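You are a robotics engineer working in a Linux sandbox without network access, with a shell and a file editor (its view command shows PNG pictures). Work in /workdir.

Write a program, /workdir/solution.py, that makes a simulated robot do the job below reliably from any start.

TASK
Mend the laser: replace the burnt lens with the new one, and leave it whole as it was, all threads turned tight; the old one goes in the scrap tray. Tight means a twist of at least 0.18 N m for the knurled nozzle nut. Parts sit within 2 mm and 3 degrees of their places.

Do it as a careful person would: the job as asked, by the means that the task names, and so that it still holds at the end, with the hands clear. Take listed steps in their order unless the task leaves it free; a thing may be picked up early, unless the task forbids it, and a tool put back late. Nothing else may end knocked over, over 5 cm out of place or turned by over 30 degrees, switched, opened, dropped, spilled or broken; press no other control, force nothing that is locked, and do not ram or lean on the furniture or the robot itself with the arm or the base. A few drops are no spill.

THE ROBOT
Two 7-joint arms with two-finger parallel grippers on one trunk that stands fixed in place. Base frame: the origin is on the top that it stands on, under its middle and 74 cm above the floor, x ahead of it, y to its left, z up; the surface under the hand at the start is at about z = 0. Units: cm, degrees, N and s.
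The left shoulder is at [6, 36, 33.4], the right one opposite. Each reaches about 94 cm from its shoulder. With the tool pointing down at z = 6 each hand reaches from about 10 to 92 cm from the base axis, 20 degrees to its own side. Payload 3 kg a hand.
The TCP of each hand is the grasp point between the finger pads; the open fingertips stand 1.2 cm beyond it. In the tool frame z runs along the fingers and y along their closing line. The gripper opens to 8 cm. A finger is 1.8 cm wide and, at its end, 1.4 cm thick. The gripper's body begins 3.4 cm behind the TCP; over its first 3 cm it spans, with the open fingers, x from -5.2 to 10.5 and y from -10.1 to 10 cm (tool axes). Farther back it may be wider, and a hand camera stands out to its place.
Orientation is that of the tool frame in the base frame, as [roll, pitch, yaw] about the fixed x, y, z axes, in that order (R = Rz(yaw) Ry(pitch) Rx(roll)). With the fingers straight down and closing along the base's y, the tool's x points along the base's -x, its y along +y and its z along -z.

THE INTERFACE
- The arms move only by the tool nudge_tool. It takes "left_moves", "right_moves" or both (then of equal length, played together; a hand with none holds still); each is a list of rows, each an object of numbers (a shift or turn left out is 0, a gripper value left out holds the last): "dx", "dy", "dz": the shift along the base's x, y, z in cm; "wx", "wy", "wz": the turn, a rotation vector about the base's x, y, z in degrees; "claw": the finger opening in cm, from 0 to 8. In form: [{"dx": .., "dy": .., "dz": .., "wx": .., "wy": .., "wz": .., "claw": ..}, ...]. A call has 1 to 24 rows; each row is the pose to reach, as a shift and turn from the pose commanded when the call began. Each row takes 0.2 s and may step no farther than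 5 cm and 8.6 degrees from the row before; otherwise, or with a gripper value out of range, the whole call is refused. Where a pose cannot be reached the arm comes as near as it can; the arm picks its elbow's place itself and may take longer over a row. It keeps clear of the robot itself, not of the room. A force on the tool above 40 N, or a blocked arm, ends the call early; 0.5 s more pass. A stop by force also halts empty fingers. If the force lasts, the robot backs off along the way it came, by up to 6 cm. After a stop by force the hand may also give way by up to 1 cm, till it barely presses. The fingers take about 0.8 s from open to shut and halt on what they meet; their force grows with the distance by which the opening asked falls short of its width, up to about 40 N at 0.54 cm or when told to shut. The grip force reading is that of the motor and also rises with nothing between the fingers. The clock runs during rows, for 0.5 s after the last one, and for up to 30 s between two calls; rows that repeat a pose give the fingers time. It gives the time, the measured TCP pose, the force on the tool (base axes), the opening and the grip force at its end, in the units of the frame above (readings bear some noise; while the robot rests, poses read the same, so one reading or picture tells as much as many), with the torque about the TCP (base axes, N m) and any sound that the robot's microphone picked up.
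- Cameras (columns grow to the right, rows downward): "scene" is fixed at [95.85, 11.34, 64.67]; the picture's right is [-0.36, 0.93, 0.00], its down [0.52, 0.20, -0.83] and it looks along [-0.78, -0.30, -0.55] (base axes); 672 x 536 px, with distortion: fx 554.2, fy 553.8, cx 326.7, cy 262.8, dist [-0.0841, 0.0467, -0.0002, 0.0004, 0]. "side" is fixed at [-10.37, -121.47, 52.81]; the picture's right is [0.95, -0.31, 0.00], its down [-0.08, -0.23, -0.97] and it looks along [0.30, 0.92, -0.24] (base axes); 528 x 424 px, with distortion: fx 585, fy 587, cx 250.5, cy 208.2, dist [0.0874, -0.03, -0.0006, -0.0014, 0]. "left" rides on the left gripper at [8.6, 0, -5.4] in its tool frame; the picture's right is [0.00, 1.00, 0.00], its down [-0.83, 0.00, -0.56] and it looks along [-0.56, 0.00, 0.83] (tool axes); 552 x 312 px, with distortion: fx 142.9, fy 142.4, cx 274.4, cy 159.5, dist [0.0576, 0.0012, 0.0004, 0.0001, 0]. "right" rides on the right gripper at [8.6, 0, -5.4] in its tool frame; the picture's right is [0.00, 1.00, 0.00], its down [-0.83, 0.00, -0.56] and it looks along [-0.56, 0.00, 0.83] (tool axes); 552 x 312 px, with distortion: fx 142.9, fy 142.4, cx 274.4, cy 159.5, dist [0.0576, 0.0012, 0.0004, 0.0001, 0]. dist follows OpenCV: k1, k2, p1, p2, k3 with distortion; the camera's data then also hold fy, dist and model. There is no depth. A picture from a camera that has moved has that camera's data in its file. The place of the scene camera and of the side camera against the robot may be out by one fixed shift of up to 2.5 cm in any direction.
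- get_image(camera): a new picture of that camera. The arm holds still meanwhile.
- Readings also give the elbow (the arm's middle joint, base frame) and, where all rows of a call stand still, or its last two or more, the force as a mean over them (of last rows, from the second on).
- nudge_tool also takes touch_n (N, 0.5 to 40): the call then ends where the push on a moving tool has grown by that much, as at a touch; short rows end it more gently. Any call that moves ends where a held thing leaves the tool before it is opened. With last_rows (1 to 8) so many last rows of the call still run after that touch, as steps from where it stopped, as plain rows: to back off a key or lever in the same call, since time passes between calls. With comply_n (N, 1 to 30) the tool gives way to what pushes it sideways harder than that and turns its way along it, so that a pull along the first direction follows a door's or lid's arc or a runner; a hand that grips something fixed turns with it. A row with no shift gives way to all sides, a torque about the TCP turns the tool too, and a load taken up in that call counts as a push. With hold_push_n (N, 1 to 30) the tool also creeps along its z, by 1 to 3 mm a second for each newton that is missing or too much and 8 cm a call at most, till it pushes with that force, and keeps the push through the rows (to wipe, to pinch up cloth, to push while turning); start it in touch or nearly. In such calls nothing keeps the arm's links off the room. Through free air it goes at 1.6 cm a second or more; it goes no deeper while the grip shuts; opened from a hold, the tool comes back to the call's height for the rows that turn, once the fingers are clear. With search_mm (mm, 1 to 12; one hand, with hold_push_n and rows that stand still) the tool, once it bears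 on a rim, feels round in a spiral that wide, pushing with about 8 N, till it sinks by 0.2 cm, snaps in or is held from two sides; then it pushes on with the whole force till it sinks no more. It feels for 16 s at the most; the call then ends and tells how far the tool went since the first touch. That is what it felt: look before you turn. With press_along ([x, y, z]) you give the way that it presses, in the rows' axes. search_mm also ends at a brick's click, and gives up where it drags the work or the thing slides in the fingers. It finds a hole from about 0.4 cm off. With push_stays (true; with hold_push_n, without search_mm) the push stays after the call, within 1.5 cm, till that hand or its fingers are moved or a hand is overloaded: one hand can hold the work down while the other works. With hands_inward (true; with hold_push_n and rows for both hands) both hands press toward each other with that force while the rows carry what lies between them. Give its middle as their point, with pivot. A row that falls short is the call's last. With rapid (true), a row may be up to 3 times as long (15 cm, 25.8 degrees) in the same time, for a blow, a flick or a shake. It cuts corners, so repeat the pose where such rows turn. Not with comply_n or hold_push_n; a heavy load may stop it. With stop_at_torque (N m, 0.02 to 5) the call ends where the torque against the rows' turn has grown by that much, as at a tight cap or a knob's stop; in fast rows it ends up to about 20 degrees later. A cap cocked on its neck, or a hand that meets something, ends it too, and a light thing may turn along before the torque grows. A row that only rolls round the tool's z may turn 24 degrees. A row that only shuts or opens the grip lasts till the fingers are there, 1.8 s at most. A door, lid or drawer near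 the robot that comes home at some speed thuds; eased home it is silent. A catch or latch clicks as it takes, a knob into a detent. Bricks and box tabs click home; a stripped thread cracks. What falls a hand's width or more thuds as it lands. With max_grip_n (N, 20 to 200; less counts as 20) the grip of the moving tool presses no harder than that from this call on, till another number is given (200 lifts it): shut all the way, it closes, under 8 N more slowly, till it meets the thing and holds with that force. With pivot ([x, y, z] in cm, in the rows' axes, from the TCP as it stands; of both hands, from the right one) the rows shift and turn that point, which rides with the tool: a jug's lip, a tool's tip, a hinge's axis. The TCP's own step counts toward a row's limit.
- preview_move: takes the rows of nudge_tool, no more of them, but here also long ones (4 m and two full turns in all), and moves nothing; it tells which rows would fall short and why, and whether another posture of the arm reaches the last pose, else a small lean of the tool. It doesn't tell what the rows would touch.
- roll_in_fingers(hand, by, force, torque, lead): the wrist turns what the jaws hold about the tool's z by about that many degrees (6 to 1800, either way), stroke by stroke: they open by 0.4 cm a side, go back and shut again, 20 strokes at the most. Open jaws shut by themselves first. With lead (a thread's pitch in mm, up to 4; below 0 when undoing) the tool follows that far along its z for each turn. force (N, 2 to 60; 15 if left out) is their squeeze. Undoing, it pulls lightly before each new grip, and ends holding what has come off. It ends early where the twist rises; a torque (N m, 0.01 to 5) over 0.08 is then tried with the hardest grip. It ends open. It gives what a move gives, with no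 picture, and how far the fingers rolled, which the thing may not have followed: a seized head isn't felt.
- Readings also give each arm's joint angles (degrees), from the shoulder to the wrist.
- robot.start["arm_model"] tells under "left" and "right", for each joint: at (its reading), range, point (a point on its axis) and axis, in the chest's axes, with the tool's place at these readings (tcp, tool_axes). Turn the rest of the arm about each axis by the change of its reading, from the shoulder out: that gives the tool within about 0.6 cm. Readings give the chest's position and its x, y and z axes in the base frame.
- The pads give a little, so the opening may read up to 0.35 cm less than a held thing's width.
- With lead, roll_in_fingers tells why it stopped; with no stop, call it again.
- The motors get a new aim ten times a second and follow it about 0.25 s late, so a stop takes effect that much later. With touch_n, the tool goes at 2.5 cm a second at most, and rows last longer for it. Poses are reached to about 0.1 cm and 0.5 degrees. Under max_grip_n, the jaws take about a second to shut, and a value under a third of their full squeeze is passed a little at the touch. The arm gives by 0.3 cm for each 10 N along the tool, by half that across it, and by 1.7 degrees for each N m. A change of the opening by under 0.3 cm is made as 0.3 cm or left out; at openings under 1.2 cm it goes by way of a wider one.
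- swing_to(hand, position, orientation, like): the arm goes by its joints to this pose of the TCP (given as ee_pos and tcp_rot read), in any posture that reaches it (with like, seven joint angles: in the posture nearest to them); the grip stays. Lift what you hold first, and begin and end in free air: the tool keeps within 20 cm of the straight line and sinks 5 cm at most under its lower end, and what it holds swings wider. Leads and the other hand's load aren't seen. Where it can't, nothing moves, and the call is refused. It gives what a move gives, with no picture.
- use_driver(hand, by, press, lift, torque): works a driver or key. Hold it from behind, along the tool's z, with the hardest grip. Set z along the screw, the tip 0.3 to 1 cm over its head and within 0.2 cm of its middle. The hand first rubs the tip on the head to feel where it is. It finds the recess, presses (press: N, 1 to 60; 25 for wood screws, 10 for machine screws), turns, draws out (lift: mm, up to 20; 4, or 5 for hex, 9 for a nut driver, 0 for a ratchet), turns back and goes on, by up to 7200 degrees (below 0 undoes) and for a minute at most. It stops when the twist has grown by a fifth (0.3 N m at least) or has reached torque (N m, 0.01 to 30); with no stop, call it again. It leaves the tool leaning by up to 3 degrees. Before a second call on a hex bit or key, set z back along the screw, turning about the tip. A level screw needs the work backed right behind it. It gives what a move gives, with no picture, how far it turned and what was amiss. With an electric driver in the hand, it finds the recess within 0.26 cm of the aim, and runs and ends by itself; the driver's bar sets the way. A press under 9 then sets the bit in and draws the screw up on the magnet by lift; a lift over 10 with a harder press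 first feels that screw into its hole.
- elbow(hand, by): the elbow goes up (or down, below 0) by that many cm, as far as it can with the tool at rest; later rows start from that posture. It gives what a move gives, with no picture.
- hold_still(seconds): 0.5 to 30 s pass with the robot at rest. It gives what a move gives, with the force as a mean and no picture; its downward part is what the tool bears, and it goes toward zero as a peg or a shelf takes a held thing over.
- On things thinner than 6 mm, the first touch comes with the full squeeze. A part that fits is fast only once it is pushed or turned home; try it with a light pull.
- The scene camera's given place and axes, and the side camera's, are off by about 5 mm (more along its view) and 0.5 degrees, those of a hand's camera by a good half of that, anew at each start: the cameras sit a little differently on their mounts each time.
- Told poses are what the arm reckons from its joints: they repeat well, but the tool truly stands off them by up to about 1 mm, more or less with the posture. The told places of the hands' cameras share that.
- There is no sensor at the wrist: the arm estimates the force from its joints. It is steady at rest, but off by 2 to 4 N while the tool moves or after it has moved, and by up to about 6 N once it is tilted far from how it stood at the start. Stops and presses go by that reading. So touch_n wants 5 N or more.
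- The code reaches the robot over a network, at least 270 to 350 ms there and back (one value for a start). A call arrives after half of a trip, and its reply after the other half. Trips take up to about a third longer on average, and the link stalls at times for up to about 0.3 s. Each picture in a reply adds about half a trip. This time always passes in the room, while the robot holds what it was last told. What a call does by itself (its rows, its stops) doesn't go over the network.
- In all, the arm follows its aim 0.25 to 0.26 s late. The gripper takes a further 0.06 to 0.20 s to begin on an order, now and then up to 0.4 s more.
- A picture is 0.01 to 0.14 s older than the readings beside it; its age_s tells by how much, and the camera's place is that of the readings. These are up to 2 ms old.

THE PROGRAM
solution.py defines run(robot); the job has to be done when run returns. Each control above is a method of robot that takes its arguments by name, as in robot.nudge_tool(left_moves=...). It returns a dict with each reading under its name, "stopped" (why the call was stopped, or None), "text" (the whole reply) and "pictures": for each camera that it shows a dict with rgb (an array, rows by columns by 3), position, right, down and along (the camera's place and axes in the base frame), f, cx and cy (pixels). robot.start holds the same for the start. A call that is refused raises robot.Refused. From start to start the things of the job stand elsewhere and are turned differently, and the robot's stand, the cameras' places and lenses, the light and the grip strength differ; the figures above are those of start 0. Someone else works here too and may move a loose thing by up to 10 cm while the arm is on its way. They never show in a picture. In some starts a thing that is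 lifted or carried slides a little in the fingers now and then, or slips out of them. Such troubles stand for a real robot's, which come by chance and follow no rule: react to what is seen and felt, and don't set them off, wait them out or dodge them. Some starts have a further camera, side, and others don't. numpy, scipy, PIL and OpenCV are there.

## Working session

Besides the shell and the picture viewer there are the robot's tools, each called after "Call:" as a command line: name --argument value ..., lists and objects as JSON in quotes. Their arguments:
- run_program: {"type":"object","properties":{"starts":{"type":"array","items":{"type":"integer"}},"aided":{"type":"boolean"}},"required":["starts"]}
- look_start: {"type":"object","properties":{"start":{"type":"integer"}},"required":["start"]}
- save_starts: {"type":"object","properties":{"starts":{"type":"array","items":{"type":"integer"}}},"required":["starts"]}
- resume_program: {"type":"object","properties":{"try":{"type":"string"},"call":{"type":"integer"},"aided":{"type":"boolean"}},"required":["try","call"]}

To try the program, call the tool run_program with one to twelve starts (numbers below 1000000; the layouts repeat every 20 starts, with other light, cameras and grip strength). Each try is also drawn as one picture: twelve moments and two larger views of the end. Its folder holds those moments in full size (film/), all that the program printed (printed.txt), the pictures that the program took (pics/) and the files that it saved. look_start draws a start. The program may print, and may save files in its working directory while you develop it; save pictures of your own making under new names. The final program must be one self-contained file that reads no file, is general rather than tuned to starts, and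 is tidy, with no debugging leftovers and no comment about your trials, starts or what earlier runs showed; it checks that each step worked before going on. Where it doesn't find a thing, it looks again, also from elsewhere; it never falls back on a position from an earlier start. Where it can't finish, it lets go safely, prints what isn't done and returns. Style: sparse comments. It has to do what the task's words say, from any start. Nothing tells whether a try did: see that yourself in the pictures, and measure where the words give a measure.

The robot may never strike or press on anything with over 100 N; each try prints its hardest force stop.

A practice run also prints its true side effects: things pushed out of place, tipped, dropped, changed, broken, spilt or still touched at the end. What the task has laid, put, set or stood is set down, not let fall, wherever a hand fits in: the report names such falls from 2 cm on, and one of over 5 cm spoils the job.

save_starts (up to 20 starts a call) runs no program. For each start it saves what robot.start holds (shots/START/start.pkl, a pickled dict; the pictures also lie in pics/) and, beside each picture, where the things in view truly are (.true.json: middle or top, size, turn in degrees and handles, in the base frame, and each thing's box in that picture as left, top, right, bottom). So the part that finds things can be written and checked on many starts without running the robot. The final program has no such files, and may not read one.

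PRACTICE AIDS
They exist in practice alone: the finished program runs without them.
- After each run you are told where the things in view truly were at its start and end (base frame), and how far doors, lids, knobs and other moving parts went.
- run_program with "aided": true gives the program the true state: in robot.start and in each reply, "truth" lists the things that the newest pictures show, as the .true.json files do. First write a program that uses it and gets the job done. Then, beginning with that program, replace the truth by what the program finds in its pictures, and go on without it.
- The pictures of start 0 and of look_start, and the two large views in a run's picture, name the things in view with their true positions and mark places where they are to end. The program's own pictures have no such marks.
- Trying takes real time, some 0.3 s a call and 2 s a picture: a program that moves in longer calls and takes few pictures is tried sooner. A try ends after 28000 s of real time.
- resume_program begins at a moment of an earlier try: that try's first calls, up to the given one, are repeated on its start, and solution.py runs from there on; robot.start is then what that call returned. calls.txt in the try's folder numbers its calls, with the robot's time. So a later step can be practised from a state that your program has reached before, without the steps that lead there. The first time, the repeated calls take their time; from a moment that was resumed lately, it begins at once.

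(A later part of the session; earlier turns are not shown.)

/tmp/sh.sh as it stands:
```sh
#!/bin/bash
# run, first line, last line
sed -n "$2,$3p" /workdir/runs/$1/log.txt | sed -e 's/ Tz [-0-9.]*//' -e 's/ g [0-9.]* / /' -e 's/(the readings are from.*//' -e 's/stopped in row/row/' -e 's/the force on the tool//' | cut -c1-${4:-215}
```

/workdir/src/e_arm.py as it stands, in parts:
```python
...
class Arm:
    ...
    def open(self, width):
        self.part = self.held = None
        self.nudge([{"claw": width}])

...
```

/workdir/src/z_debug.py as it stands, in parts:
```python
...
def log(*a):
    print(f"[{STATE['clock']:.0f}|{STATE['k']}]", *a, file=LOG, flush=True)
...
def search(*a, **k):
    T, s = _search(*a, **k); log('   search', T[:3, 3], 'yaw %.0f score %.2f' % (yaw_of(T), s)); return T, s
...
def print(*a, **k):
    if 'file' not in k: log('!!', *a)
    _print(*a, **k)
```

```bash
cd /workdir; n=$(grep -n '== take new lens' runs/022_start0/log.txt | head -1 | cut -d: -f1); /tmp/sh.sh 022_start0 $n 999 190; echo; n=$(grep -n '== take new lens' runs/022_start4/log.txt | head -1 | cut -d: -f1); /tmp/sh.sh 022_start4 $n 999 150
```

```text
[395|174] == take new lens
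[398|175]    r move<travel<withdraw [30.8  19.2  26.92] yaw 134.9 tilt 0.0 F [0.5, -0.1, -1.6] w 5.92 q1,3,7 60 7 -68 el [ 13 -22  62]  
[401|176]    r move<travel<withdraw [52.56 -7.57 31.97] yaw 77.4 tilt 0.3 F [1.0, 0.3, 0.1] w 5.92 q1,3,7 40 -9 -46 el [ 13 -32  65]  
[404|177]    r move<travel<withdraw [ 54.69 -38.56  36.98] yaw 20.1 tilt 0.3 F [1.5, -0.3, 1.5] w 5.92 q1,3,7 26 -27 -18 el [  7 -39  66]  
[406|178]    r straighten<travel<withdraw [ 54.78 -38.47  37.  ] yaw 20.1 tilt 0.3 F [0.2, -0.1, 0.6] w 5.92 q1,3,7 0 -2 -22 el [  8 -36  66]  
[409|179]    r move<travel<withdraw [ 39.92 -62.07  41.98] yaw -37.4 tilt 0.1 F [0.8, 0.3, -0.1] w 5.92 q1,3,7 -20 -15 5 el [  0 -36  65]  
[409|180]    preview l [ 15.76 -23.01   1.95] yaw -100 tilt 0 False
[409|181]    preview l [ 15.76 -23.01   1.95] yaw -130 tilt 0 False
[409|182]    preview l [ 15.76 -23.01   1.95] yaw 90 tilt 0 False
[409|183]    preview l [ 15.76 -23.01   1.95] yaw -170 tilt 0 False
[409|184]    preview l [ 15.76 -23.01   1.95] yaw 10 tilt 0 False
[409|185]    preview l [ 16.16 -23.01   1.77] yaw 0 tilt 25 True
[409|185] -> plan_pick new lens True cpu 0.7
[415|186]    l move<travel<pick_up [47.98 -4.5  28.83] yaw -3.9 tilt 12.5 F [1.0, 0.3, -0.5] w 6.71 q1,3,7 30 13 37 el [19 27 62]  
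[419|187]    l move<travel<pick_up [ 16.19 -22.97   9.72] yaw 0.5 tilt 25.0 F [-1.0, -0.7, 0.2] w 6.71 q1,3,7 44 33 68 el [20 16 55]  
[419|188]    l straighten<travel<pick_up [ 16.19 -22.97   9.72] yaw 0.5 tilt 25.0 F [-1.0, -0.7, 0.2] w 6.71 q1,3,7 44 33 68 el [20 16 55]  
[421|189]    l move<travel<pick_up [ 16.19 -23.05   4.71] yaw 0.0 tilt 25.0 F [1.1, -1.4, 0.4] w 6.71 q1,3,7 46 30 67 el [21 14 52]  
[422|190]    l straighten<travel<pick_up [ 16.28 -22.98   4.67] yaw -0.1 tilt 25.0 F [0.3, -2.0, -0.6] w 6.71 q1,3,7 54 22 61 el [19 13 52]  
[424|191]    l move<descend_onto<pick_up [ 16.13 -23.03   2.26] yaw 0.5 tilt 25.0 F [1.6, -1.2, 1.0] w 6.71 q1,3,7 55 22 60 el [19 12 51]  
[426|192]    l move<descend_onto<pick_up [ 16.18 -23.03   1.75] yaw 0.5 tilt 25.0 F [1.1, 0.2, 0.0] w 6.71 q1,3,7 55 22 60 el [19 12 51]  
[428|193]    l settle<descend_onto<pick_up [ 16.13 -22.94   1.77] yaw -0.0 tilt 25.0 F [1.0, -0.1, 0.8] w 6.71 q1,3,7 55 22 60 el [19 12 51]  
[429|194]    l close<grip<pick_up [ 16.13 -22.93   1.8 ] yaw -0.0 tilt 25.0 F [0.4, -0.5, 0.7] w 0.0 q1,3,7 55 22 60 el [19 12 51]  
[429|194] !! Trying again: the fingers missed the new lens.
[429|194] == recover new lens
[431|195]    l open<recover<persist [ 16.13 -22.93   1.8 ] yaw -0.0 tilt 25.0 F [0.4, -0.5, 0.7] w 5.84 q1,3,7 55 22 60 el [19 12 51]  
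[433|196]    l recover<persist<run [ 16.18 -22.97   5.79] yaw -0.0 tilt 25.0 F [0.4, 0.3, 1.2] w 5.84 q1,3,7 54 23 61 el [19 13 53]  
[433|196] == hunt new lens
[433|197]    preview l [ 15.76 -23.01  31.  ] yaw -36 tilt 0 False
[433|198]    preview l [34.1  -2.91 40.  ] yaw -9 tilt 0 True
[436|199]    l move<travel<overviews [ 26.92 -13.73  22.92] yaw -4.5 tilt 12.6 F [1.0, -2.5, 0.1] w 5.84 q1,3,7 45 20 54 el [13 25 63]  
[439|200]    l move<travel<overviews [34.08 -2.87 40.  ] yaw -9.1 tilt 0.2 F [-0.3, -1.6, -1.5] w 5.84 q1,3,7 39 14 42 el [ 4 35 66]  
[439|201] look 19 look<overviews<seek lag [-0.   -0.02  0.01]
[442|202]    l roll<swivel<overviews [34.05 -2.91 40.01] yaw 170.6 tilt 0.1 F [0.3, -1.3, -0.1] w 5.84 q1,3,7 58 -4 -134 el [ 7 36 66]  
[444|203]    l straighten<swivel<overviews [34.12 -2.81 40.02] yaw 170.8 tilt 0.2 F [0.2, -0.5, 0.1] w 5.84 q1,3,7 43 10 -137 el [ 5 35 66]  
[444|204] look 20 look<overviews<seek lag [-0.02 -0.01  0.03]
[444|205]    preview l [ 26.64 -30.88   7.95] yaw 122 tilt 0 False
[444|206]    preview l [ 23.82 -24.18   9.45] yaw 121 tilt 0 True
[449|207]    l move<travel<close_views [ 30.42 -13.66  24.69] yaw -94.3 tilt 0.2 F [0.6, 0.1, -0.5] w 5.84 q1,3,7 44 20 -28 el [12 26 64]  
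[453|208]    l move<travel<close_views [ 23.86 -24.13   9.47] yaw 1.9 tilt 0.2 F [0.7, -1.1, -0.3] w 5.84 q1,3,7 67 6 80 el [14 13 56]  
[453|209] look 21 look<close_views<examine lag [-0.   -0.03 -0.01]
[456|210]    l roll<swivel<close_views [ 23.88 -24.13   9.44] yaw -118.7 tilt 0.3 F [-0.2, -1.6, -1.2] w 5.84 q1,3,7 46 29 -28 el [20 15 54]  
[457|211]    l straighten<swivel<close_views [ 23.99 -24.05   9.43] yaw -118.4 tilt 0.2 F [-0.7, -0.6, 0.0] w 5.84 q1,3,7 55 19 -34 el [18 15 55]  
[457|212] look 22 look<close_views<examine lag [ 0.01 -0.02  0.02]
[460|213]    l roll<swivel<close_views [ 23.95 -24.02   9.44] yaw 120.8 tilt 0.2 F [0.6, -1.0, -2.1] w 5.84 q1,3,7 34 42 -142 el [24 17 53]  
[461|214]    l straighten<swivel<close_views [ 24.01 -23.94   9.5 ] yaw 120.8 tilt 0.1 F [-0.4, -1.5, -1.4] w 5.84 q1,3,7 49 25 -151 el [19 15 55]  
[461|215] look 23 look<close_views<examine lag [-0.01 -0.    0.03]
[461|215]    lying [ 16.75 -31.     0.95] -> [ 17.21 -30.5    0.93] tilt 1 support 0.86
[461|215] -> examine new lens True [ 17.22 -30.49  -0.02] [([17.1, -30.5, 1.0], -173.0, 0)]
[461|215] == take new lens
[461|216]    preview l [ 17.21 -30.5    1.95] yaw -150 tilt 0 False
[461|217]    preview l [ 17.78 -30.71   1.65] yaw -20 tilt 40 False
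[461|218]    preview l [ 17.42 -29.94   1.65] yaw 70 tilt 40 False
[461|219]    preview l [ 17.21 -30.5    1.95] yaw -180 tilt 0 False
[461|220]    preview l [ 17.54 -30.38   1.81] yaw -160 tilt 22 False
[461|221]    preview l [ 17.81 -30.4    1.65] yaw 10 tilt 40 False
[461|222]    preview l [ 17.6  -30.57   1.77] yaw -10 tilt 25 False
[461|223]    preview l [ 17.56 -30.56   1.81] yaw 170 tilt 22 False
[461|224]    preview l [ 17.37 -30.37   1.91] yaw -140 tilt 12 False
[461|225]    preview l [ 17.42 -30.47   1.91] yaw -170 tilt 12 False
[461|226]    preview l [ 17.21 -30.5    1.95] yaw -120 tilt 0 False
[461|227]    preview l [ 17.44 -30.23   1.81] yaw -130 tilt 22 False
[461|228]    preview l [ 17.35 -30.14   1.77] yaw 70 tilt 25 False
[461|229]    preview l [ 17.41 -30.57   1.91] yaw 160 tilt 12 False
[461|230]    preview l [ 17.41 -30.57   1.91] yaw -20 tilt 12 False
[461|231]    preview l [ 17.03 -30.61   1.91] yaw -150 tilt 12 False
[461|232]    preview l [ 17.01 -30.5    1.91] yaw -180 tilt 12 False
[461|232] -> plan_pick new lens False cpu 0.5
[461|232] == relay new lens
[472|233]    l move<travel<withdraw [ 24.   -23.96  17.46] yaw 120.8 tilt 0.0 F [0.6, -2.0, 0.8] w 5.84 q1,3,7 46 30 -154 el [18 18 58]  
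[474|234]    l straighten<travel<withdraw [ 24.09 -23.81  17.48] yaw 120.8 tilt 0.1 F [0.1, -1.7, -1.4] w 5.84 q1,3,7 56 18 -159 el [15 18 59]  
[478|235]    l move<travel<withdraw [51.12 -2.84 32.76] yaw -124.0 tilt 0.1 F [-1.3, 0.3, 0.7] w 5.84 q1,3,7 42 -1 -83 el [16 28 63]  
[482|236]    l move<travel<withdraw [61.99 28.05 48.01] yaw -7.9 tilt 0.1 F [-0.1, -1.3, -1.3] w 5.84 q1,3,7 26 -17 0 el [14 35 65]  
[484|237]    l straighten<travel<withdraw [62.06 28.18 48.  ] yaw -7.9 tilt 0.1 F [0.3, -1.8, -1.6] w 5.84 q1,3,7 25 -17 0 el [14 35 65]  
[486|238]    l straighten<travel<withdraw [62.11 28.3  48.02] yaw -7.9 tilt 0.1 F [-0.2, -2.1, -0.5] w 5.84 q1,3,7 25 -18 0 el [15 35 65]  
[488|239]    l straighten<travel<withdraw [62.2  28.34 47.99] yaw -7.9 tilt 0.1 F [0.5, -1.7, -0.4] w 5.84 q1,3,7 25 -18 0 el [15 35 65]  
[490|240]    l straighten<travel<withdraw [62.26 28.47 47.98] yaw -7.9 tilt 0.1 F [0.5, -1.4, -0.9] w 5.84 q1,3,7 25 -18 0 el [15 35 65]  
[492|241]    l straighten<travel<withdraw [62.34 28.5  47.99] yaw -7.9 tilt 0.1 F [0.8, -0.5, -0.4] w 5.84 q1,3,7 25 -18 0 el [15 35 65]  
[492|242]    preview r [ 17.73 -30.2    1.65] yaw 30 tilt 40 False
[492|243]    preview r [ 17.81 -30.5    1.65] yaw 0 tilt 40 False
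[492|243] -> plan_pick new lens False cpu 0.2
[492|243] !! Stopped: there is no clear way to the new lens. Not done: fit the new lens; fit the pressure ring; fit the gas nozzle; fit the nozzle nut; fit the nozzle nut; check the nuts
[495|244]    r open<let_go<run [ 39.97 -62.04  41.99] yaw -37.3 tilt 0.1 F [0.8, -0.1, 0.9] w 6.61 q1,3,7 -20 -15 5 el [  0 -36  66]  
[496|245]    r let_go<run<<module> [ 39.94 -62.06  45.99] yaw -37.3 tilt 0.1 F [0.2, -0.6, 1.3] w 6.61 q1,3,7 -20 -14 5 el [  0 -36  65]  
[498|246]    r move<travel<withdraw [ 40.07 -62.    42.  ] yaw -37.3 tilt 0.1 F [-0.1, 0.5, 0.1] w 6.61 q1,3,7 -20 -15 5 el [  0 -36  66]  

[418|188] == take new lens
[420|189]    r move<travel<withdraw [20.8  18.76 27.85] yaw 135.4 tilt 0.2 F [1.3, 1.2, -0.3] w 5.91 q1,3,7 75 0 -60 el [  9 -25  64]  
[424|190]    r move<travel<withdraw [47.29 -4.3  32.6 ] yaw 77.4 tilt 0.2 F [0.6, 1.0, -0.7] w 5.91 q1,3,7 54 -16 -39 el [ 11 -33  66]  
[425|191]    r straighten<travel<withdraw [47.27 -4.37 32.62] yaw 77.5 tilt 0.2 F [-0.2, 2.9, -0.5] w 5.91 q1,3,7 44 -7 -40 el [ 11 -33  66]  
[428|192]    r move<travel<withdraw [ 53.41 -35.98  37.26] yaw 20.0 tilt 0.1 F [-0.6, 1.5, -1.1] w 5.91 q1,3,7 17 -16 -16 el [  6 -38  66]  
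[430|193]    r straighten<travel<withdraw [ 53.32 -36.01  37.29] yaw 20.1 tilt 0.1 F [-0.1, 2.0, -1.4] w 5.91 q1,3,7 2 -1 -20 el [  6 -36  66]  
[432|194]    r move<travel<withdraw [ 40.07 -62.08  41.94] yaw -37.5 tilt 0.0 F [-0.2, 1.8, -0.3] w 5.91 q1,3,7 -20 -15 6 el [  0 -36  65]  
[432|194] -> plan_pick new lens False cpu 0.2
[432|194] == relay new lens
[434|195]    l move<travel<withdraw [61.99 28.02 48.01] yaw -8.2 tilt 0.3 F [-1.2, -0.9, -0.2] w 6.71 q1,3,7 8 0 0 el [15 35 65]  
[434|196]    preview r [21.38 27.89  1.32] yaw -95 tilt 0 False
[434|197]    preview r [21.35 27.48  1.49] yaw -95 tilt 12 False
[434|198]    preview r [21.38 27.89  1.32] yaw 85 tilt 0 False
[434|199]    preview r [21.62 28.81  1.61] yaw 75 tilt 25 False
[434|200]    preview r [21.42 28.3   1.49] yaw 85 tilt 12 False
[434|201]    preview r [21.59 28.68  1.59] yaw -105 tilt 22 False
[434|202]    preview r [21.35 28.3   1.49] yaw -85 tilt 12 False
[434|203]    preview r [21.13 28.81  1.61] yaw 105 tilt 25 False
[434|203] -> plan_pick new lens False cpu 1.9
[434|203] !! Stopped: there is no clear way to the new lens. Not done: fit the new lens; fit the pressure ring; fit the gas nozzle; fit the nozzle nut
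[440|204]    r open<let_go<run [ 40.05 -61.97  41.98] yaw -37.4 tilt 0.0 F [0.5, 1.1, -0.8] w 6.61 q1,3,7 -20 -15 6 el [  0 -36  66]  
[442|205]    r let_go<run<<module> [ 40.02 -62.    46.  ] yaw -37.4 tilt 0.0 F [0.6, 1.8, -1.5] w 6.61 q1,3,7 -20 -14 6 el [  0 -36  65]  
[444|206]    r move<travel<withdraw [ 40.04 -62.01  41.98] yaw -37.4 tilt 0.0 F [0.1, 1.8, -0.6] w 6.61 q1,3,7 -20 -15 6 el [  0 -36  65]  
```

```bash
cd /workdir; n=$(grep -n '== take new lens' runs/022_start15/log.txt | head -1 | cut -d: -f1); /tmp/sh.sh 022_start15 $n $((n+42)) 250; echo; grep -n 'tighten\|screw_on' runs/022_start3/log.txt | sed -e 's/.*\] *l//' -e 's/el \[.*//' | awk '{printf "%s\n",$0}' | cut -c1-150 | head -60
```

```text
[399|178] == take new lens
[402|179]    r move<travel<withdraw [31.07 24.06 28.89] yaw 45.8 tilt 0.2 F [0.3, -0.4, -0.2] w 5.92 q1,3,7 62 6 23 el [ 14 -19  60]  
[405|180]    r move<travel<withdraw [54.67 -5.05 33.27] yaw 18.2 tilt 0.4 F [1.3, -0.3, -0.4] w 5.92 q1,3,7 39 -7 14 el [ 15 -30  64]  
[408|181]    r move<travel<withdraw [ 56.12 -38.2   37.59] yaw -9.5 tilt 0.3 F [-0.3, 0.2, 0.0] w 5.92 q1,3,7 25 -26 11 el [  9 -39  66]  
[410|182]    r straighten<travel<withdraw [ 56.06 -38.24  37.57] yaw -9.5 tilt 0.2 F [0.0, 0.2, 0.6] w 5.92 q1,3,7 2 -4 8 el [  9 -37  66]  
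[413|183]    r move<travel<withdraw [ 39.96 -61.96  41.99] yaw -37.2 tilt 0.3 F [0.7, 0.1, 0.9] w 5.92 q1,3,7 -18 -17 6 el [  0 -36  65]  
[415|184]    r straighten<travel<withdraw [ 39.9  -61.95  41.93] yaw -37.2 tilt 0.3 F [0.3, 0.2, 0.4] w 5.92 q1,3,7 -31 -6 2 el [  1 -34  66]  
[415|185]    preview l [ 15.69 -24.21   1.97] yaw -100 tilt 0 False
[415|186]    preview l [ 15.69 -24.21   1.97] yaw -130 tilt 0 False
[415|187]    preview l [ 15.69 -24.21   1.97] yaw -160 tilt 0 False
[415|188]    preview l [ 15.69 -24.21   1.97] yaw 0 tilt 0 False
[415|189]    preview l [ 16.27 -24.31   1.65] yaw -10 tilt 40 False
[415|190]    preview l [ 15.69 -23.82   1.78] yaw 90 tilt 25 False
[415|191]    preview l [ 15.69 -23.62   1.65] yaw 90 tilt 40 False
[415|192]    preview l [ 16.07 -24.14   1.79] yaw 10 tilt 25 False
[415|193]    preview l [ 15.86 -23.9    1.82] yaw -120 tilt 22 False
[415|194]    preview l [ 16.02 -24.09   1.82] yaw -160 tilt 22 False
[415|195]    preview l [ 15.76 -24.01   1.92] yaw -110 tilt 12 False
[415|196]    preview l [ 15.85 -24.07   1.92] yaw -140 tilt 12 False
[415|197]    preview l [ 15.89 -24.17   1.92] yaw -170 tilt 12 False
[415|198]    preview l [ 15.69 -24.21   1.97] yaw 90 tilt 0 False
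[415|199]    preview l [ 16.24 -24.01   1.65] yaw 20 tilt 40 False
[415|200]    preview l [ 15.9  -24.21   1.93] yaw 0 tilt 12 False
[415|201]    preview l [ 16.04 -24.27   1.83] yaw 170 tilt 22 False
[415|202]    preview l [ 15.63 -23.86   1.82] yaw -80 tilt 22 False
[415|203]    preview l [ 15.69 -24.     1.92] yaw 90 tilt 12 False
[415|204]    preview l [ 16.06 -24.34   1.79] yaw -20 tilt 25 False
[415|204] -> plan_pick new lens False cpu 2.0
[415|204] == relay new lens
[425|205]    l move<travel<withdraw [61.96 28.02 48.04] yaw -8.3 tilt 0.1 F [-0.6, -0.8, -0.5] w 6.71 q1,3,7 13 -5 0 el [15 35 65]  
[427|206]    l straighten<travel<withdraw [61.82 28.01 48.04] yaw -8.3 tilt 0.1 F [-0.7, -0.7, -0.6] w 6.71 q1,3,7 13 -5 0 el [14 35 65]  
[428|207]    l straighten<travel<withdraw [61.76 27.93 48.01] yaw -8.3 tilt 0.1 F [-0.6, -0.8, -0.7] w 6.71 q1,3,7 13 -5 0 el [14 35 65]  
[430|208]    l straighten<travel<withdraw [61.66 27.86 48.03] yaw -8.3 tilt 0.1 F [-0.6, -0.7, -0.9] w 6.71 q1,3,7 13 -5 0 el [14 35 65]  
[431|209]    l straighten<travel<withdraw [61.61 27.81 48.02] yaw -8.3 tilt 0.1 F [-0.5, -0.4, -1.1] w 6.71 q1,3,7 13 -5 0 el [14 35 65]  
[433|210]    l straighten<travel<withdraw [61.53 27.74 48.02] yaw -8.3 tilt 0.1 F [-0.5, -0.3, -1.3] w 6.71 q1,3,7 13 -5 0 el [14 35 65]  
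[433|211]    preview r [ 15.79 -23.63   1.65] yaw 80 tilt 40 True
[433|211] -> plan_pick new lens True cpu 0.2
[435|212]    r open<spread<pick_up [ 39.88 -61.96  41.94] yaw -37.2 tilt 0.3 F [0.5, 0.1, 0.2] w 6.71 q1,3,7 -31 -6 2 el [  1 -34  66]  
[438|213]    r move<travel<pick_up [ 34.96 -32.41  23.37] yaw 21.3 tilt 20.2 F [1.1, -0.5, 0.5] w 6.71 q1,3,7 -4 14 -14 el [  0 -34  65]  
[441|214]    r move<travel<pick_up [ 15.8  -23.63   4.73] yaw 80.2 tilt 40.1 F [1.0, -0.8, -0.2] w 6.71 q1,3,7 18 39 4 el [ 14 -28  64]  
[443|215]    r straighten<travel<pick_up [ 15.69 -23.65   4.74] yaw 80.1 tilt 40.1 F [0.4, -1.0, -0.9] w 6.71 q1,3,7 46 13 0 el [ 12 -27  64]  
[446|216]    r move<descend_onto<pick_up [ 15.79 -23.58   2.16] yaw 80.1 tilt 40.0 F [1.5, -1.2, 0.6] w 6.71 q1,3,7 46 11 4 el [ 15 -24  62]  
[447|217]    r move<descend_onto<pick_up [ 15.8  -23.66   1.62] yaw 80.2 tilt 39.9 F [1.3, -0.4, 0.2] w 6.71 q1,3,7 47 10 6 el [ 16 -23  62]  

 screw_on<install<refit [26.07 -0.54 11.99] yaw 36.6 tilt 0.1 F [1.2, -2.8, 3.5] Tz -0.09 w 2.51 g 30.8 q1,3,7 43 18 99 
 stroke<screw_on<install [26.05 -0.52 11.88] yaw 111.3 tilt 0.1 F [2.2, -1.4, 5.5] Tz -0.25 w 2.51 g 30.7 q1,3,7 24 36 -183 
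 pulls_free<screw_on<install [26.05 -0.52 11.88] yaw 111.4 tilt 0.1 F [2.4, -2.1, 1.7] Tz -0.28 w 2.51 g 31.1 q1,3,7 24 36 -183 
 open<screw_on<install [26.05 -0.52 11.88] yaw 111.4 tilt 0.1 F [1.7, -1.9, 1.5] Tz -0.24 w 3.3 g 0.0 q1,3,7 24 36 -183 
 settle<screw_on<install [26.05 -0.52 11.88] yaw 111.4 tilt 0.1 F [1.8, -1.9, 1.5] Tz -0.25 w 3.3 g 0.0 q1,3,7 24 36 -183 
 regrip<screw_on<install [26.08 -0.51 11.85] yaw 32.0 tilt 0.1 F [1.1, -3.8, -0.5] Tz -0.2 w 2.49 g 30.8 q1,3,7 40 20 95 
 stroke<screw_on<install [26.04 -0.53 11.78] yaw 106.8 tilt 0.0 F [2.1, -1.4, -0.8] Tz -0.18 w 2.46 g 31.1 q1,3,7 20 40 -187 
 regrip<screw_on<install [26.05 -0.5  11.92] yaw 31.3 tilt 0.3 F [3.2, -3.9, -2.3] Tz -0.19 w 2.51 g 31.1 q1,3,7 39 22 95 
 stroke<screw_on<install [26.04 -0.51 11.82] yaw 106.3 tilt 0.2 F [1.0, -1.7, 3.4] Tz -0.23 w 2.51 g 31.1 q1,3,7 18 42 -187 
 regrip<screw_on<install [26.08 -0.51 11.75] yaw 30.5 tilt 0.2 F [4.2, -3.2, 0.3] Tz -0.12 w 2.46 g 30.6 q1,3,7 38 23 94 
 stroke<screw_on<install [26.04 -0.49 11.67] yaw 105.6 tilt 0.1 F [1.7, -1.5, 1.7] Tz -0.32 w 2.46 g 30.9 q1,3,7 24 37 -188 
 regrip<screw_on<install [26.05 -0.53 11.93] yaw 31.4 tilt 0.2 F [0.5, -3.0, -1.3] Tz -0.14 w 2.51 g 31.3 q1,3,7 41 20 95 
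 stroke<screw_on<install [26.04 -0.51 11.81] yaw 106.3 tilt 0.2 F [1.0, -0.8, -0.2] Tz -0.28 w 2.51 g 30.7 q1,3,7 22 38 -188 
 regrip<screw_on<install [26.07 -0.51 11.86] yaw 31.6 tilt 0.2 F [2.2, -3.7, -1.9] Tz -0.15 w 2.46 g 30.6 q1,3,7 40 21 95 
 stroke<screw_on<install [26.03 -0.49 11.78] yaw 106.7 tilt 0.2 F [1.7, -1.4, -0.6] Tz -0.15 w 2.46 g 30.8 q1,3,7 19 41 -186 
 regrip<screw_on<install [26.08 -0.51 11.82] yaw 30.7 tilt 0.1 F [-0.7, -3.3, 0.5] Tz -0.16 w 2.51 g 31.0 q1,3,7 38 23 94 
 stroke<screw_on<install [26.03 -0.5  11.76] yaw 105.4 tilt 0.1 F [3.4, -0.2, -1.3] Tz -0.16 w 2.51 g 30.9 q1,3,7 17 43 -188 
 regrip<tighten<screw_on [26.07 -0.52 11.84] yaw 30.7 tilt 0.2 F [1.5, -3.6, 0.3] Tz -0.11 w 2.46 g 30.9 q1,3,7 37 23 94 
 stroke<tighten<screw_on [26.08 -0.53 11.84] yaw 10.3 tilt 0.2 F [4.1, -5.1, -2.1] Tz -0.3 w 2.46 g 30.8 q1,3,7 36 24 74 
 stroke<tighten<screw_on [26.08 -0.55 11.83] yaw -9.6 tilt 0.2 F [5.8, -3.7, -1.1] Tz -0.2 w 2.46 g 30.8 q1,3,7 35 26 54 
 stroke<tighten<screw_on [26.07 -0.56 11.83] yaw -29.5 tilt 0.2 F [3.4, -4.5, -0.7] Tz -0.26 w 2.46 g 31.3 q1,3,7 34 27 35 
 stroke<tighten<screw_on [26.06 -0.56 11.82] yaw -49.6 tilt 0.1 F [2.8, -4.4, -2.5] Tz -0.32 w 2.46 g 30.9 q1,3,7 32 28 15 
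 stroke<tighten<screw_on [26.05 -0.57 11.82] yaw -69.7 tilt 0.2 F [3.9, -5.6, -0.7] Tz -0.16 w 2.46 g 31.1 q1,3,7 31 29 -4 
 stroke<tighten<screw_on [26.04 -0.57 11.81] yaw -89.5 tilt 0.2 F [4.1, -5.0, 1.0] Tz -0.27 w 2.46 g 31.2 q1,3,7 30 31 -25 
 stroke<tighten<screw_on [26.03 -0.56 11.81] yaw -109.5 tilt 0.1 F [2.5, -4.0, -0.3] Tz -0.13 w 2.46 g 31.7 q1,3,7 28 32 -44 
 stroke<tighten<screw_on [26.02 -0.56 11.8 ] yaw -129.5 tilt 0.1 F [3.5, -3.1, -0.3] Tz 0.0 w 2.46 g 31.0 q1,3,7 27 33 -64 
 stroke<tighten<screw_on [26.02 -0.55 11.8 ] yaw -149.5 tilt 0.1 F [1.0, -0.2, 3.9] Tz -0.17 w 2.46 g 30.9 q1,3,7 26 35 -84 
 stroke<tighten<screw_on [26.01 -0.54 11.8 ] yaw -169.0 tilt 0.1 F [2.8, -1.2, 2.9] Tz 0.15 w 2.46 g 31.5 q1,3,7 24 36 -104 
 stroke<tighten<screw_on [26.   -0.53 11.78] yaw 170.6 tilt 0.2 F [1.9, -1.6, 0.1] Tz 0.03 w 2.51 g 30.7 q1,3,7 22 38 -124 
 stroke<tighten<screw_on [26.03 -0.53 11.78] yaw 151.0 tilt 0.1 F [0.6, -1.6, -0.8] Tz 0.01 w 2.51 g 31.4 q1,3,7 20 40 -143 
 stroke<tighten<screw_on [26.01 -0.51 11.77] yaw 130.7 tilt 0.0 F [1.1, -2.4, -0.2] Tz 0.01 w 2.46 g 30.9 q1,3,7 19 41 -163 
 stroke<tighten<screw_on [26.02 -0.51 11.76] yaw 110.9 tilt 0.1 F [0.6, -2.1, 0.9] Tz -0.06 w 2.51 g 30.7 q1,3,7 23 37 -183 
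 regrip<tighten<screw_on [26.05 -0.54 11.85] yaw 31.3 tilt 0.1 F [2.2, -5.5, 0.0] Tz -0.09 w 2.51 g 31.5 q1,3,7 40 20 95 
 stroke<tighten<screw_on [26.06 -0.55 11.82] yaw 11.5 tilt 0.1 F [3.3, -6.9, 0.0] Tz 0.0 w 2.46 g 30.9 q1,3,7 39 22 75 
 stroke<tighten<screw_on [26.03 -0.55 11.81] yaw -8.6 tilt 0.1 F [1.2, -0.4, 2.9] Tz 0.03 w 2.51 g 30.7 q1,3,7 38 23 55 
 stroke<tighten<screw_on [26.03 -0.55 11.8 ] yaw -28.5 tilt 0.2 F [1.7, -1.0, 0.9] Tz 0.06 w 2.51 g 31.8 q1,3,7 36 24 35 
 stroke<tighten<screw_on [26.04 -0.57 11.8 ] yaw -48.8 tilt 0.2 F [1.8, -1.3, 2.4] Tz -0.11 w 2.46 g 31.1 q1,3,7 35 25 15 
 stroke<tighten<screw_on [26.01 -0.49 11.78] yaw -68.7 tilt 0.2 F [2.3, -3.0, 0.0] Tz -0.08 w 2.51 g 30.9 q1,3,7 34 27 -4 
 stroke<tighten<screw_on [26.03 -0.47 11.78] yaw -88.3 tilt 0.1 F [0.9, -1.8, 0.7] Tz 0.06 w 2.49 g 31.4 q1,3,7 33 28 -24 
 stroke<tighten<screw_on [26.04 -0.5  11.76] yaw -108.7 tilt 0.1 F [3.6, -1.7, 0.5] Tz -0.06 w 2.46 g 30.8 q1,3,7 31 29 -44 
 stroke<tighten<screw_on [26.04 -0.53 11.76] yaw -128.6 tilt 0.1 F [2.7, 1.5, 0.7] Tz -0.1 w 2.51 g 31.0 q1,3,7 30 31 -64 
 stroke<tighten<screw_on [26.05 -0.53 11.74] yaw -148.3 tilt 0.1 F [1.0, 0.9, 0.1] Tz 0.23 w 2.49 g 30.6 q1,3,7 28 32 -84 
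 stroke<tighten<screw_on [26.08 -0.51 11.72] yaw -169.1 tilt 0.1 F [0.3, -0.1, 4.6] Tz -0.1 w 2.46 g 31.0 q1,3,7 26 34 -104 
 stroke<tighten<screw_on [26.07 -0.52 11.72] yaw 171.4 tilt 0.1 F [1.5, -2.2, 0.4] Tz -0.12 w 2.51 g 30.3 q1,3,7 25 35 -123 
 stroke<tighten<screw_on [26.03 -0.52 11.72] yaw 151.7 tilt 0.1 F [0.0, -0.5, 0.4] Tz 0.03 w 2.49 g 31.2 q1,3,7 23 37 -143 
 stroke<tighten<screw_on [26.05 -0.51 11.7 ] yaw 131.2 tilt 0.0 F [2.1, -2.7, -0.1] Tz -0.18 w 2.46 g 31.1 q1,3,7 22 39 -162 
 stroke<tighten<screw_on [26.05 -0.51 11.7 ] yaw 111.5 tilt 0.0 F [-0.7, 0.3, 0.8] Tz -0.03 w 2.51 g 31.2 q1,3,7 20 40 -182 
 regrip<tighten<screw_on [26.08 -0.51 11.78] yaw 30.6 tilt 0.3 F [1.3, -2.5, -0.7] Tz 0.12 w 2.49 g 31.1 q1,3,7 39 22 94 
 stroke<tighten<screw_on [26.02 -0.54 11.79] yaw 10.2 tilt 0.0 F [-0.7, -2.8, -0.9] Tz -0.09 w 2.46 g 31.1 q1,3,7 38 23 74 
 stroke<tighten<screw_on [26.05 -0.54 11.79] yaw -9.4 tilt 0.1 F [3.9, -4.7, -1.7] Tz 0.07 w 2.51 g 31.3 q1,3,7 36 24 54 
 stroke<tighten<screw_on [26.03 -0.53 11.79] yaw -29.1 tilt 0.1 F [1.0, -3.6, -1.2] Tz 0.06 w 2.49 g 31.0 q1,3,7 35 26 35 
 stroke<tighten<screw_on [26.04 -0.53 11.79] yaw -49.4 tilt 0.2 F [0.9, -0.5, 0.1] Tz -0.08 w 2.46 g 31.4 q1,3,7 34 27 15 
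 stroke<tighten<screw_on [26.04 -0.52 11.79] yaw -69.2 tilt 0.2 F [0.5, -0.6, -0.2] Tz -0.08 w 2.51 g 30.8 q1,3,7 32 28 -5 
 stroke<tighten<screw_on [26.04 -0.54 11.78] yaw -88.8 tilt 0.2 F [0.3, -3.0, 0.2] Tz 0.05 w 2.46 g 31.3 q1,3,7 31 29 -24 
 stroke<tighten<screw_on [26.05 -0.51 11.76] yaw -109.7 tilt 0.2 F [1.8, -1.0, 0.0] Tz -0.2 w 2.46 g 31.1 q1,3,7 30 31 -45 
 stroke<tighten<screw_on [26.06 -0.51 11.77] yaw -129.3 tilt 0.2 F [4.1, -2.1, -2.2] Tz -0.04 w 2.51 g 30.9 q1,3,7 28 32 -65 
 stroke<tighten<screw_on [26.04 -0.53 11.74] yaw -148.7 tilt 0.1 F [1.9, -1.3, -1.0] Tz 0.26 w 2.49 g 31.1 q1,3,7 27 34 -84 
 stroke<tighten<screw_on [26.04 -0.54 11.74] yaw -169.7 tilt 0.1 F [1.8, -1.4, -1.1] Tz -0.15 w 2.46 g 31.2 q1,3,7 25 35 -104 
 stroke<tighten<screw_on [26.07 -0.54 11.74] yaw 170.8 tilt 0.1 F [0.9, 2.2, 2.1] Tz 0.05 w 2.51 g 31.1 q1,3,7 23 37 -124 
 stroke<tighten<screw_on [25.99 -0.48 11.71] yaw 151.3 tilt 0.1 F [0.3, -2.7, -1.2] Tz 0.21 w 2.46 g 30.4 q1,3,7 22 38 -143 
```

```bash
cd /workdir; cat > /tmp/t1.py <<'E'
import re,glob,sys,numpy as np
for f in sorted(glob.glob('/workdir/runs/%s*/log.txt'%sys.argv[1])):
    rg=[];st=[];ti=[];g=0
    for l in open(f):
        m=re.search(r'\] +[lr] (\S+) .* Tz (\S+) w (\S+) g (\S+)',l)
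        if not m: continue
        w,t=m[1],float(m[2])
        if w.startswith('regrip<screw_on'): rg.append(t); g=m[4]
        elif w.startswith('stroke<screw_on'): st.append(t)
        elif w.startswith('stroke<tighten'): ti.append(t); last=t
        elif w.startswith('open<tighten'):
            if st: b=np.mean(st[:6]); r=np.mean(rg)
            print(f.split('/')[-2],g,'regrip %.2f stroke %.2f'%(r,b),'steps',' '.join('%d'%round(100*(x-b)) for x in ti),'| open',round(100*(t-b)),'diff',round(100*(last-t))); rg=[];st=[];ti=[]
E
python3 /tmp/t1.py 022
```

```text
022_start1 34.0 regrip -0.07 stroke -0.02 steps -9 -4 -1 -1 -8 -4 -1 -4 12 0 9 31 -4 10 -7 23 40 | open -4 diff 44
022_start1 34.1 regrip -0.04 stroke -0.10 steps -3 -7 -4 12 0 6 -5 14 9 28 42 9 42 | open 3 diff 39
022_start1 34.1 regrip -0.04 stroke -0.10 steps 13 28 18 20 28 5 11 37 | open 3 diff 34
022_start10 37.1 regrip 0.00 stroke 0.03 steps -3 1 3 -4 8 -3 10 18 10 39 33 | open 13 diff 20
022_start10 37.0 regrip 0.04 stroke 0.01 steps 18 8 1 -6 -15 6 -8 -4 22 52 32 44 | open 12 diff 33
022_start10 37.0 regrip 0.04 stroke 0.01 steps 22 52 26 26 30 16 20 36 16 26 32 4 10 45 38 34 10 28 12 6 24 36 18 32 40 2 20 52 27 34 27 12 48 10 30 50 -6 38 | open 12 diff 26
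022_start14 42.0 regrip -0.03 stroke -0.04 steps 0 2 -11 5 -1 -11 10 0 13 30 20 5 0 26 | open 3 diff 23
022_start14 42.0 regrip -0.04 stroke -0.12 steps 10 2 4 16 14 -10 14 16 6 10 53 18 50 -2 36 | open -2 diff 39
022_start14 42.0 regrip -0.04 stroke -0.12 steps 26 24 20 38 10 4 26 26 20 46 20 30 29 | open 16 diff 12
022_start18 34.4 regrip 0.06 stroke 0.05 steps -2 -9 -10 -1 2 3 -1 -3 12 33 17 29 8 3 10 28 28 1 26 31 0 20 40 17 20 52 | open 10 diff 42
022_start18 34.4 regrip 0.05 stroke 0.06 steps -5 -5 -9 1 -8 -4 5 -13 6 24 21 15 35 -4 48 | open -6 diff 54
022_start18 34.4 regrip 0.05 stroke 0.06 steps 21 36 14 17 21 6 -3 3 13 24 11 0 24 24 | open 4 diff 20
022_start6 40.1 regrip 0.08 stroke 0.08 steps -22 -14 7 -12 -11 3 0 -1 19 1 39 18 25 | open -10 diff 35
022_start6 39.6 regrip 0.01 stroke 0.02 steps -4 10 -1 -9 3 -1 -2 15 13 42 38 31 | open 5 diff 26
022_start6 39.6 regrip 0.01 stroke 0.02 steps 28 7 39 1 27 | open 3 diff 24
022_start7 37.8 regrip 0.00 stroke -0.07 steps -14 10 8 1 0 1 -8 6 5 48 46 29 | open 0 diff 29
022_start7 38.2 regrip -0.07 stroke -0.02 steps -8 -12 7 2 3 11 2 3 20 21 26 | open 0 diff 26
022_start7 38.2 regrip -0.07 stroke -0.02 steps 37 39 9 8 22 0 14 62 16 22 45 17 11 29 | open -5 diff 34
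022_start8 38.1 regrip -0.01 stroke 0.06 steps -2 -10 -2 -8 -8 2 2 -5 10 14 18 15 | open -13 diff 28
022_start8 37.7 regrip -0.05 stroke -0.01 steps 3 -7 2 -8 2 1 4 0 10 19 30 21 | open 4 diff 17
022_start8 37.7 regrip -0.05 stroke -0.01 steps 32 -5 14 39 -5 10 31 | open -5 diff 36
022_start9 35.9 regrip -0.03 stroke -0.11 steps 11 11 -1 13 -9 11 19 6 34 14 26 38 34 | open 7 diff 27
022_start9 36.3 regrip -0.03 stroke 0.01 steps 0 11 -1 -16 16 13 16 10 2 9 35 | open 2 diff 33
022_start9 36.3 regrip -0.03 stroke 0.01 steps 33 -3 36 32 | open 3 diff 29
```

```bash
cd /workdir; n=$(grep -n '== take new lens' runs/022_start15/log.txt | head -1 | cut -d: -f1); /tmp/sh.sh 022_start15 $((n+43)) $((n+75)) 280;  /tmp/sh.sh 022_start4 1 60 170 | grep -v ' move<\| roll<\|straighten'
```

```text
[449|218]    r settle<descend_onto<pick_up [ 15.8  -23.66   1.62] yaw 79.7 tilt 40.0 F [1.2, -0.7, 0.2] w 6.71 q1,3,7 47 10 6 el [ 16 -23  62]  
[451|219]    r close<grip<pick_up [ 15.8  -23.66   1.62] yaw 79.8 tilt 40.0 F [1.4, -0.5, 0.1] w 5.11 q1,3,7 46 10 6 el [ 16 -23  62]  
[453|220]    r move<pick_up<relay [ 15.81 -23.62   4.63] yaw 79.8 tilt 40.0 F [1.2, -0.5, -0.5] w 5.11 q1,3,7 46 13 0 el [ 12 -27  64]  
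[453|221]    preview r [17.9   8.56  1.62] yaw 100 tilt 41 True
[453|221] -> plan_spot new lens True cpu 0.2
[456|222]    r move<travel<park [ 15.79 -23.67  12.58] yaw 79.7 tilt 40.0 F [0.6, -0.8, -0.4] w 5.11 q1,3,7 49 16 -12 el [  3 -36  66]  
[457|223]    r straighten<travel<park [ 15.71 -23.63  12.6 ] yaw 79.7 tilt 40.0 F [0.8, -0.7, -0.5] w 5.11 q1,3,7 60 4 -8 el [  5 -37  66]  
[461|224]    r move<travel<park [17.88  8.53 12.62] yaw 99.9 tilt 40.7 F [-0.2, -0.7, 0.7] w 5.11 q1,3,7 70 10 -9 el [ 12 -16  58]  
[462|225]    r move<travel<park [17.92  8.5   4.53] yaw 99.7 tilt 40.9 F [0.4, -0.2, 0.6] w 5.11 q1,3,7 70 10 -7 el [ 13 -12  54]  
[464|226]    r move<set_down<park [17.9   8.57  3.15] yaw 99.7 tilt 40.9 F [1.3, -1.1, 0.0] w 5.11 q1,3,7 70 10 -6 el [ 13 -11  53]  
[468|227]    r lower<set_down<park [17.94  8.62  1.68] yaw 99.7 tilt 40.8 F [0.8, -1.1, 1.3] w 5.11 q1,3,7 71 9 -6 el [ 13 -11  52] row 12 (right hand):  changed by as much as was asked 
[469|228]    r open<set_down<park [17.94  8.62  1.68] yaw 99.7 tilt 40.8 F [0.7, -0.9, 0.9] w 6.71 q1,3,7 71 9 -6 el [ 13 -11  52]  
[471|229]    r move<set_down<park [17.88  8.59  6.16] yaw 99.7 tilt 40.8 F [-0.9, 0.2, -0.9] w 6.71 q1,3,7 70 10 -7 el [ 13 -13  55]  
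[471|230] look 19 look<follow<park lag [ 0.   -0.    0.02]
[471|230] -> follow new lens True [18.19  8.35 -0.  ] [([18.1, 8.1, 1.0], 99.0, 0)]
[471|230] == take new lens
[473|231]    r move<travel<withdraw [17.91  8.59 13.56] yaw 99.7 tilt 40.7 F [0.5, -0.3, -0.5] w 6.71 q1,3,7 69 12 -9 el [ 12 -16  58]  ['right hand out of reach, approached as far as the arm can: row 2 (row 2: the arm would meet the other arm; short by 0.6 cm and 0.0 degrees)']
[474|232]    r move<travel<withdraw [17.92  8.61 13.55] yaw 99.7 tilt 40.8 F [0.5, -0.4, -0.4] w 6.71 q1,3,7 69 12 -9 el [ 12 -16  58]  ['right hand out of reach, approached as far as the arm can: row 1 (row 1: the arm would meet the other arm; short by 4.2 cm and 0.0 degrees)']
[474|232] !! Trying again: the right hand was held up on its way.
[474|232] == recover new lens
[475|233]    r open<recover<persist [17.92  8.61 13.55] yaw 99.7 tilt 40.8 F [0.5, -0.4, -0.5] w 6.71 q1,3,7 69 12 -9 el [ 12 -16  58]  
[476|234]    r recover<persist<run [17.92  8.62 13.61] yaw 99.7 tilt 40.8 F [0.5, -0.3, -0.7] w 6.71 q1,3,7 69 12 -9 el [ 12 -16  59]  ['right hand out of reach, approached as far as the arm can: row 1 (row 1: the arm would meet the other arm; short by 1.2 cm and 0.0 degrees)']
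[476|234] == take new lens
[477|235]    r move<travel<withdraw [17.93  8.62 13.6 ] yaw 99.7 tilt 40.8 F [0.5, -0.4, -0.7] w 6.71 q1,3,7 69 12 -9 el [ 12 -16  59]  ['right hand out of reach, approached as far as the arm can: row 1 (row 1: the arm would meet the other arm; short by 4.0 cm and 0.0 degrees)']
[478|236]    r move<travel<withdraw [17.93  8.62 13.6 ] yaw 99.7 tilt 40.8 F [0.5, -0.2, -0.8] w 6.71 q1,3,7 69 12 -9 el [ 12 -16  59]  ['right hand out of reach, approached as far as the arm can: row 1 (row 1: the arm would meet the other arm; short by 4.0 cm and 0.0 degrees)']
[478|236] !! Trying again: the right hand was held up on its way.
[478|236] == recover new lens
[480|237]    r open<recover<persist [17.93  8.62 13.6 ] yaw 99.7 tilt 40.8 F [0.5, -0.4, -0.7] w 6.71 q1,3,7 69 12 -9 el [ 12 -16  59]  
[480|238]    r recover<persist<run [17.93  8.62 13.6 ] yaw 99.7 tilt 40.8 F [0.5, -0.3, -0.7] w 6.71 q1,3,7 69 12 -9 el [ 12 -16  59]  ['right hand out of reach, approached as far as the arm can: row 1 (row 1: the arm would meet the other arm; short by 2.0 cm and 0.0 degrees)']
[480|238] == take new lens
[482|239]    r move<travel<withdraw [17.92  8.62 13.6 ] yaw 99.7 tilt 40.8 F [0.5, -0.4, -0.5] w 6.71 q1,3,7 69 12 -9 el [ 12 -16  59]  ['right hand out of reach, approached as far as the arm can: row 1 (row 1: the arm would meet the other arm; short by 4.0 cm and 0.0 degrees)']
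[483|240]    r move<travel<withdraw [17.92  8.62 13.6 ] yaw 99.7 tilt 40.8 F [0.6, -0.4, -0.9] w 6.71 q1,3,7 69 12 -9 el [ 12 -16  59]  ['right hand out of reach, approached as far as the arm can: row 1 (row 1: the arm would meet the other arm; short by 4.0 cm and 0.0 degrees)']
[483|240] !! Trying again: the right hand was held up on its way.
[2|2]    preview l [34.1  -2.91 40.  ] yaw -9 tilt 0 True
[5|4] look 1 look<overviews<survey lag [-0.    0.01 -0.  ]
[9|7] look 2 look<overviews<survey lag [-0.01 -0.    0.01]
[9|7]    search [ 21.07 -11.07   0.  ] yaw -4 score 0.89
[9|7]    fit survey<persist<run at [ 21.05 -11.03  -0.  ] d [-0.02  0.04 -0.  ] [ 0.    0.   -0.58] support 0.48
[13|9] look 3 look<calibrate<survey lag [ 0.01 -0.01  0.02]
[16|11] look 4 look<calibrate<survey lag [-0.03  0.01  0.02]
[18|13] look 5 look<calibrate<survey lag [-0.01 -0.    0.01]
[18|13]    fit calibrate<survey<persist at [ 20.92 -11.11  -0.  ] d [-0.13 -0.1   0.  ] [-0.    0.    4.38] support 0.90 cam [ 0.3   0.35  0.25  0.28 -0.09 -0.14]
[21|14]    l open<calibrate<survey [ 21.06 -11.01  18.97] yaw -5.8 tilt 0.1 F [-1.2, -0.4, 1.0] w 3.19 q1,3,7 54 18 67 el [10 27 64]  
[24|17] look 6 calibrate<survey<persist lag [-0.01  0.    0.  ]
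[27|19] look 7 calibrate<survey<persist lag [-0.02 -0.02  0.02]
[27|19]    fit calibrate<survey<persist at [ 20.91 -11.09  -0.  ] d [-0.01  0.02  0.  ] [0.   0.   0.13] support 0.86 cam [ 0.29  0.31  0.27  0.25 -0.07 -0.23]
[27|19]    search [21.14 18.17  0.  ] yaw 2 score 0.89
[27|19] == hunt new lens
[27|20]    preview l [31.76 17.03  7.95] yaw 159 tilt 0 True
[46|27] look 8 look<close_views<examine lag [-0.01 -0.01 -0.03]
[48|29] look 9 look<close_views<examine lag [-0.   -0.01 -0.  ]
[51|31] look 10 look<close_views<examine lag [ 0.   -0.04  0.02]
[51|31]    lying [21.17 29.75  0.95] -> [21.38 27.89 -0.43] tilt 39 support 0.87
[51|31] -> examine new lens True [21.38 27.3  -1.17] [([4.7, -20.3, 1.0], 161.0, 0)]
[51|31] == take nozzle nut
[67|38]    l settle<descend_onto<approach_fitted [ 20.92 -16.61  11.8 ] yaw 179.9 tilt 0.0 F [-2.1, -1.2, 1.0] w 3.19 q1,3,7 57 16 -99 el [14 19 60]  
[70|39]    l regrip<unscrew<take_out [ 20.92 -16.59  11.88] yaw 91.3 tilt 0.3 F [0.1, 0.9, 0.7] w 2.49 q1,3,7 44 29 -181 el [17 20 60]  
[73|40]    l stroke<unscrew<take_out [ 20.95 -16.58  11.96] yaw 16.6 tilt 0.2 F [0.9, -0.7, -0.6] w 2.49 q1,3,7 91 -17 84 el [ 8 18 60]  
[78|41]    l regrip<unscrew<take_out [ 20.93 -16.56  11.85] yaw 105.2 tilt 0.1 F [0.3, -0.2, -0.6] w 2.49 q1,3,7 46 27 -168 el [16 20 60]  
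[81|42]    l stroke<unscrew<take_out [ 20.96 -16.57  11.93] yaw 30.4 tilt 0.3 F [1.6, -1.7, 0.5] w 2.49 q1,3,7 96 -21 96 el [ 7 18 60]  
[85|43]    l regrip<unscrew<take_out [ 20.94 -16.58  11.84] yaw 106.9 tilt 0.1 F [-2.1, 0.6, -1.1] w 2.44 q1,3,7 47 27 -167 el [16 20 60]  
[88|44]    l stroke<unscrew<take_out [ 20.91 -16.6   11.91] yaw 31.9 tilt 0.1 F [-2.2, -0.8, 0.2] w 2.44 q1,3,7 96 -21 97 el [ 7 17 60]  
[93|45]    l regrip<unscrew<take_out [ 20.92 -16.59  11.88] yaw 107.3 tilt 0.1 F [0.1, 1.2, 0.1] w 2.49 q1,3,7 46 27 -166 el [16 20 60]  
[96|46]    l stroke<unscrew<take_out [ 20.93 -16.59  11.96] yaw 32.4 tilt 0.2 F [-1.6, -1.7, 2.2] w 2.49 q1,3,7 94 -19 98 el [ 7 18 60]  
[101|47]    l regrip<unscrew<take_out [ 20.9  -16.57  11.82] yaw 106.8 tilt 0.1 F [-0.1, -1.2, 0.1] w 2.44 q1,3,7 45 28 -167 el [16 20 60]  
[104|48]    l stroke<unscrew<take_out [ 20.97 -16.57  11.88] yaw 32.1 tilt 0.1 F [1.1, -1.2, 1.1] w 2.44 q1,3,7 95 -20 97 el [ 7 17 60]  
[109|49]    l regrip<unscrew<take_out [ 20.93 -16.57  11.88] yaw 107.0 tilt 0.2 F [-1.0, -2.0, 0.8] w 2.5 q1,3,7 47 27 -167 el [16 20 60]  
[112|50]    l stroke<unscrew<take_out [ 20.93 -16.58  11.97] yaw 32.4 tilt 0.3 F [1.6, -1.6, -0.2] w 2.5 q1,3,7 96 -21 98 el [ 7 18 60]  
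[116|51]    l regrip<unscrew<take_out [ 20.93 -16.57  11.85] yaw 106.9 tilt 0.1 F [-1.2, -0.6, 0.5] w 2.46 q1,3,7 47 27 -167 el [16 20 60]  
```

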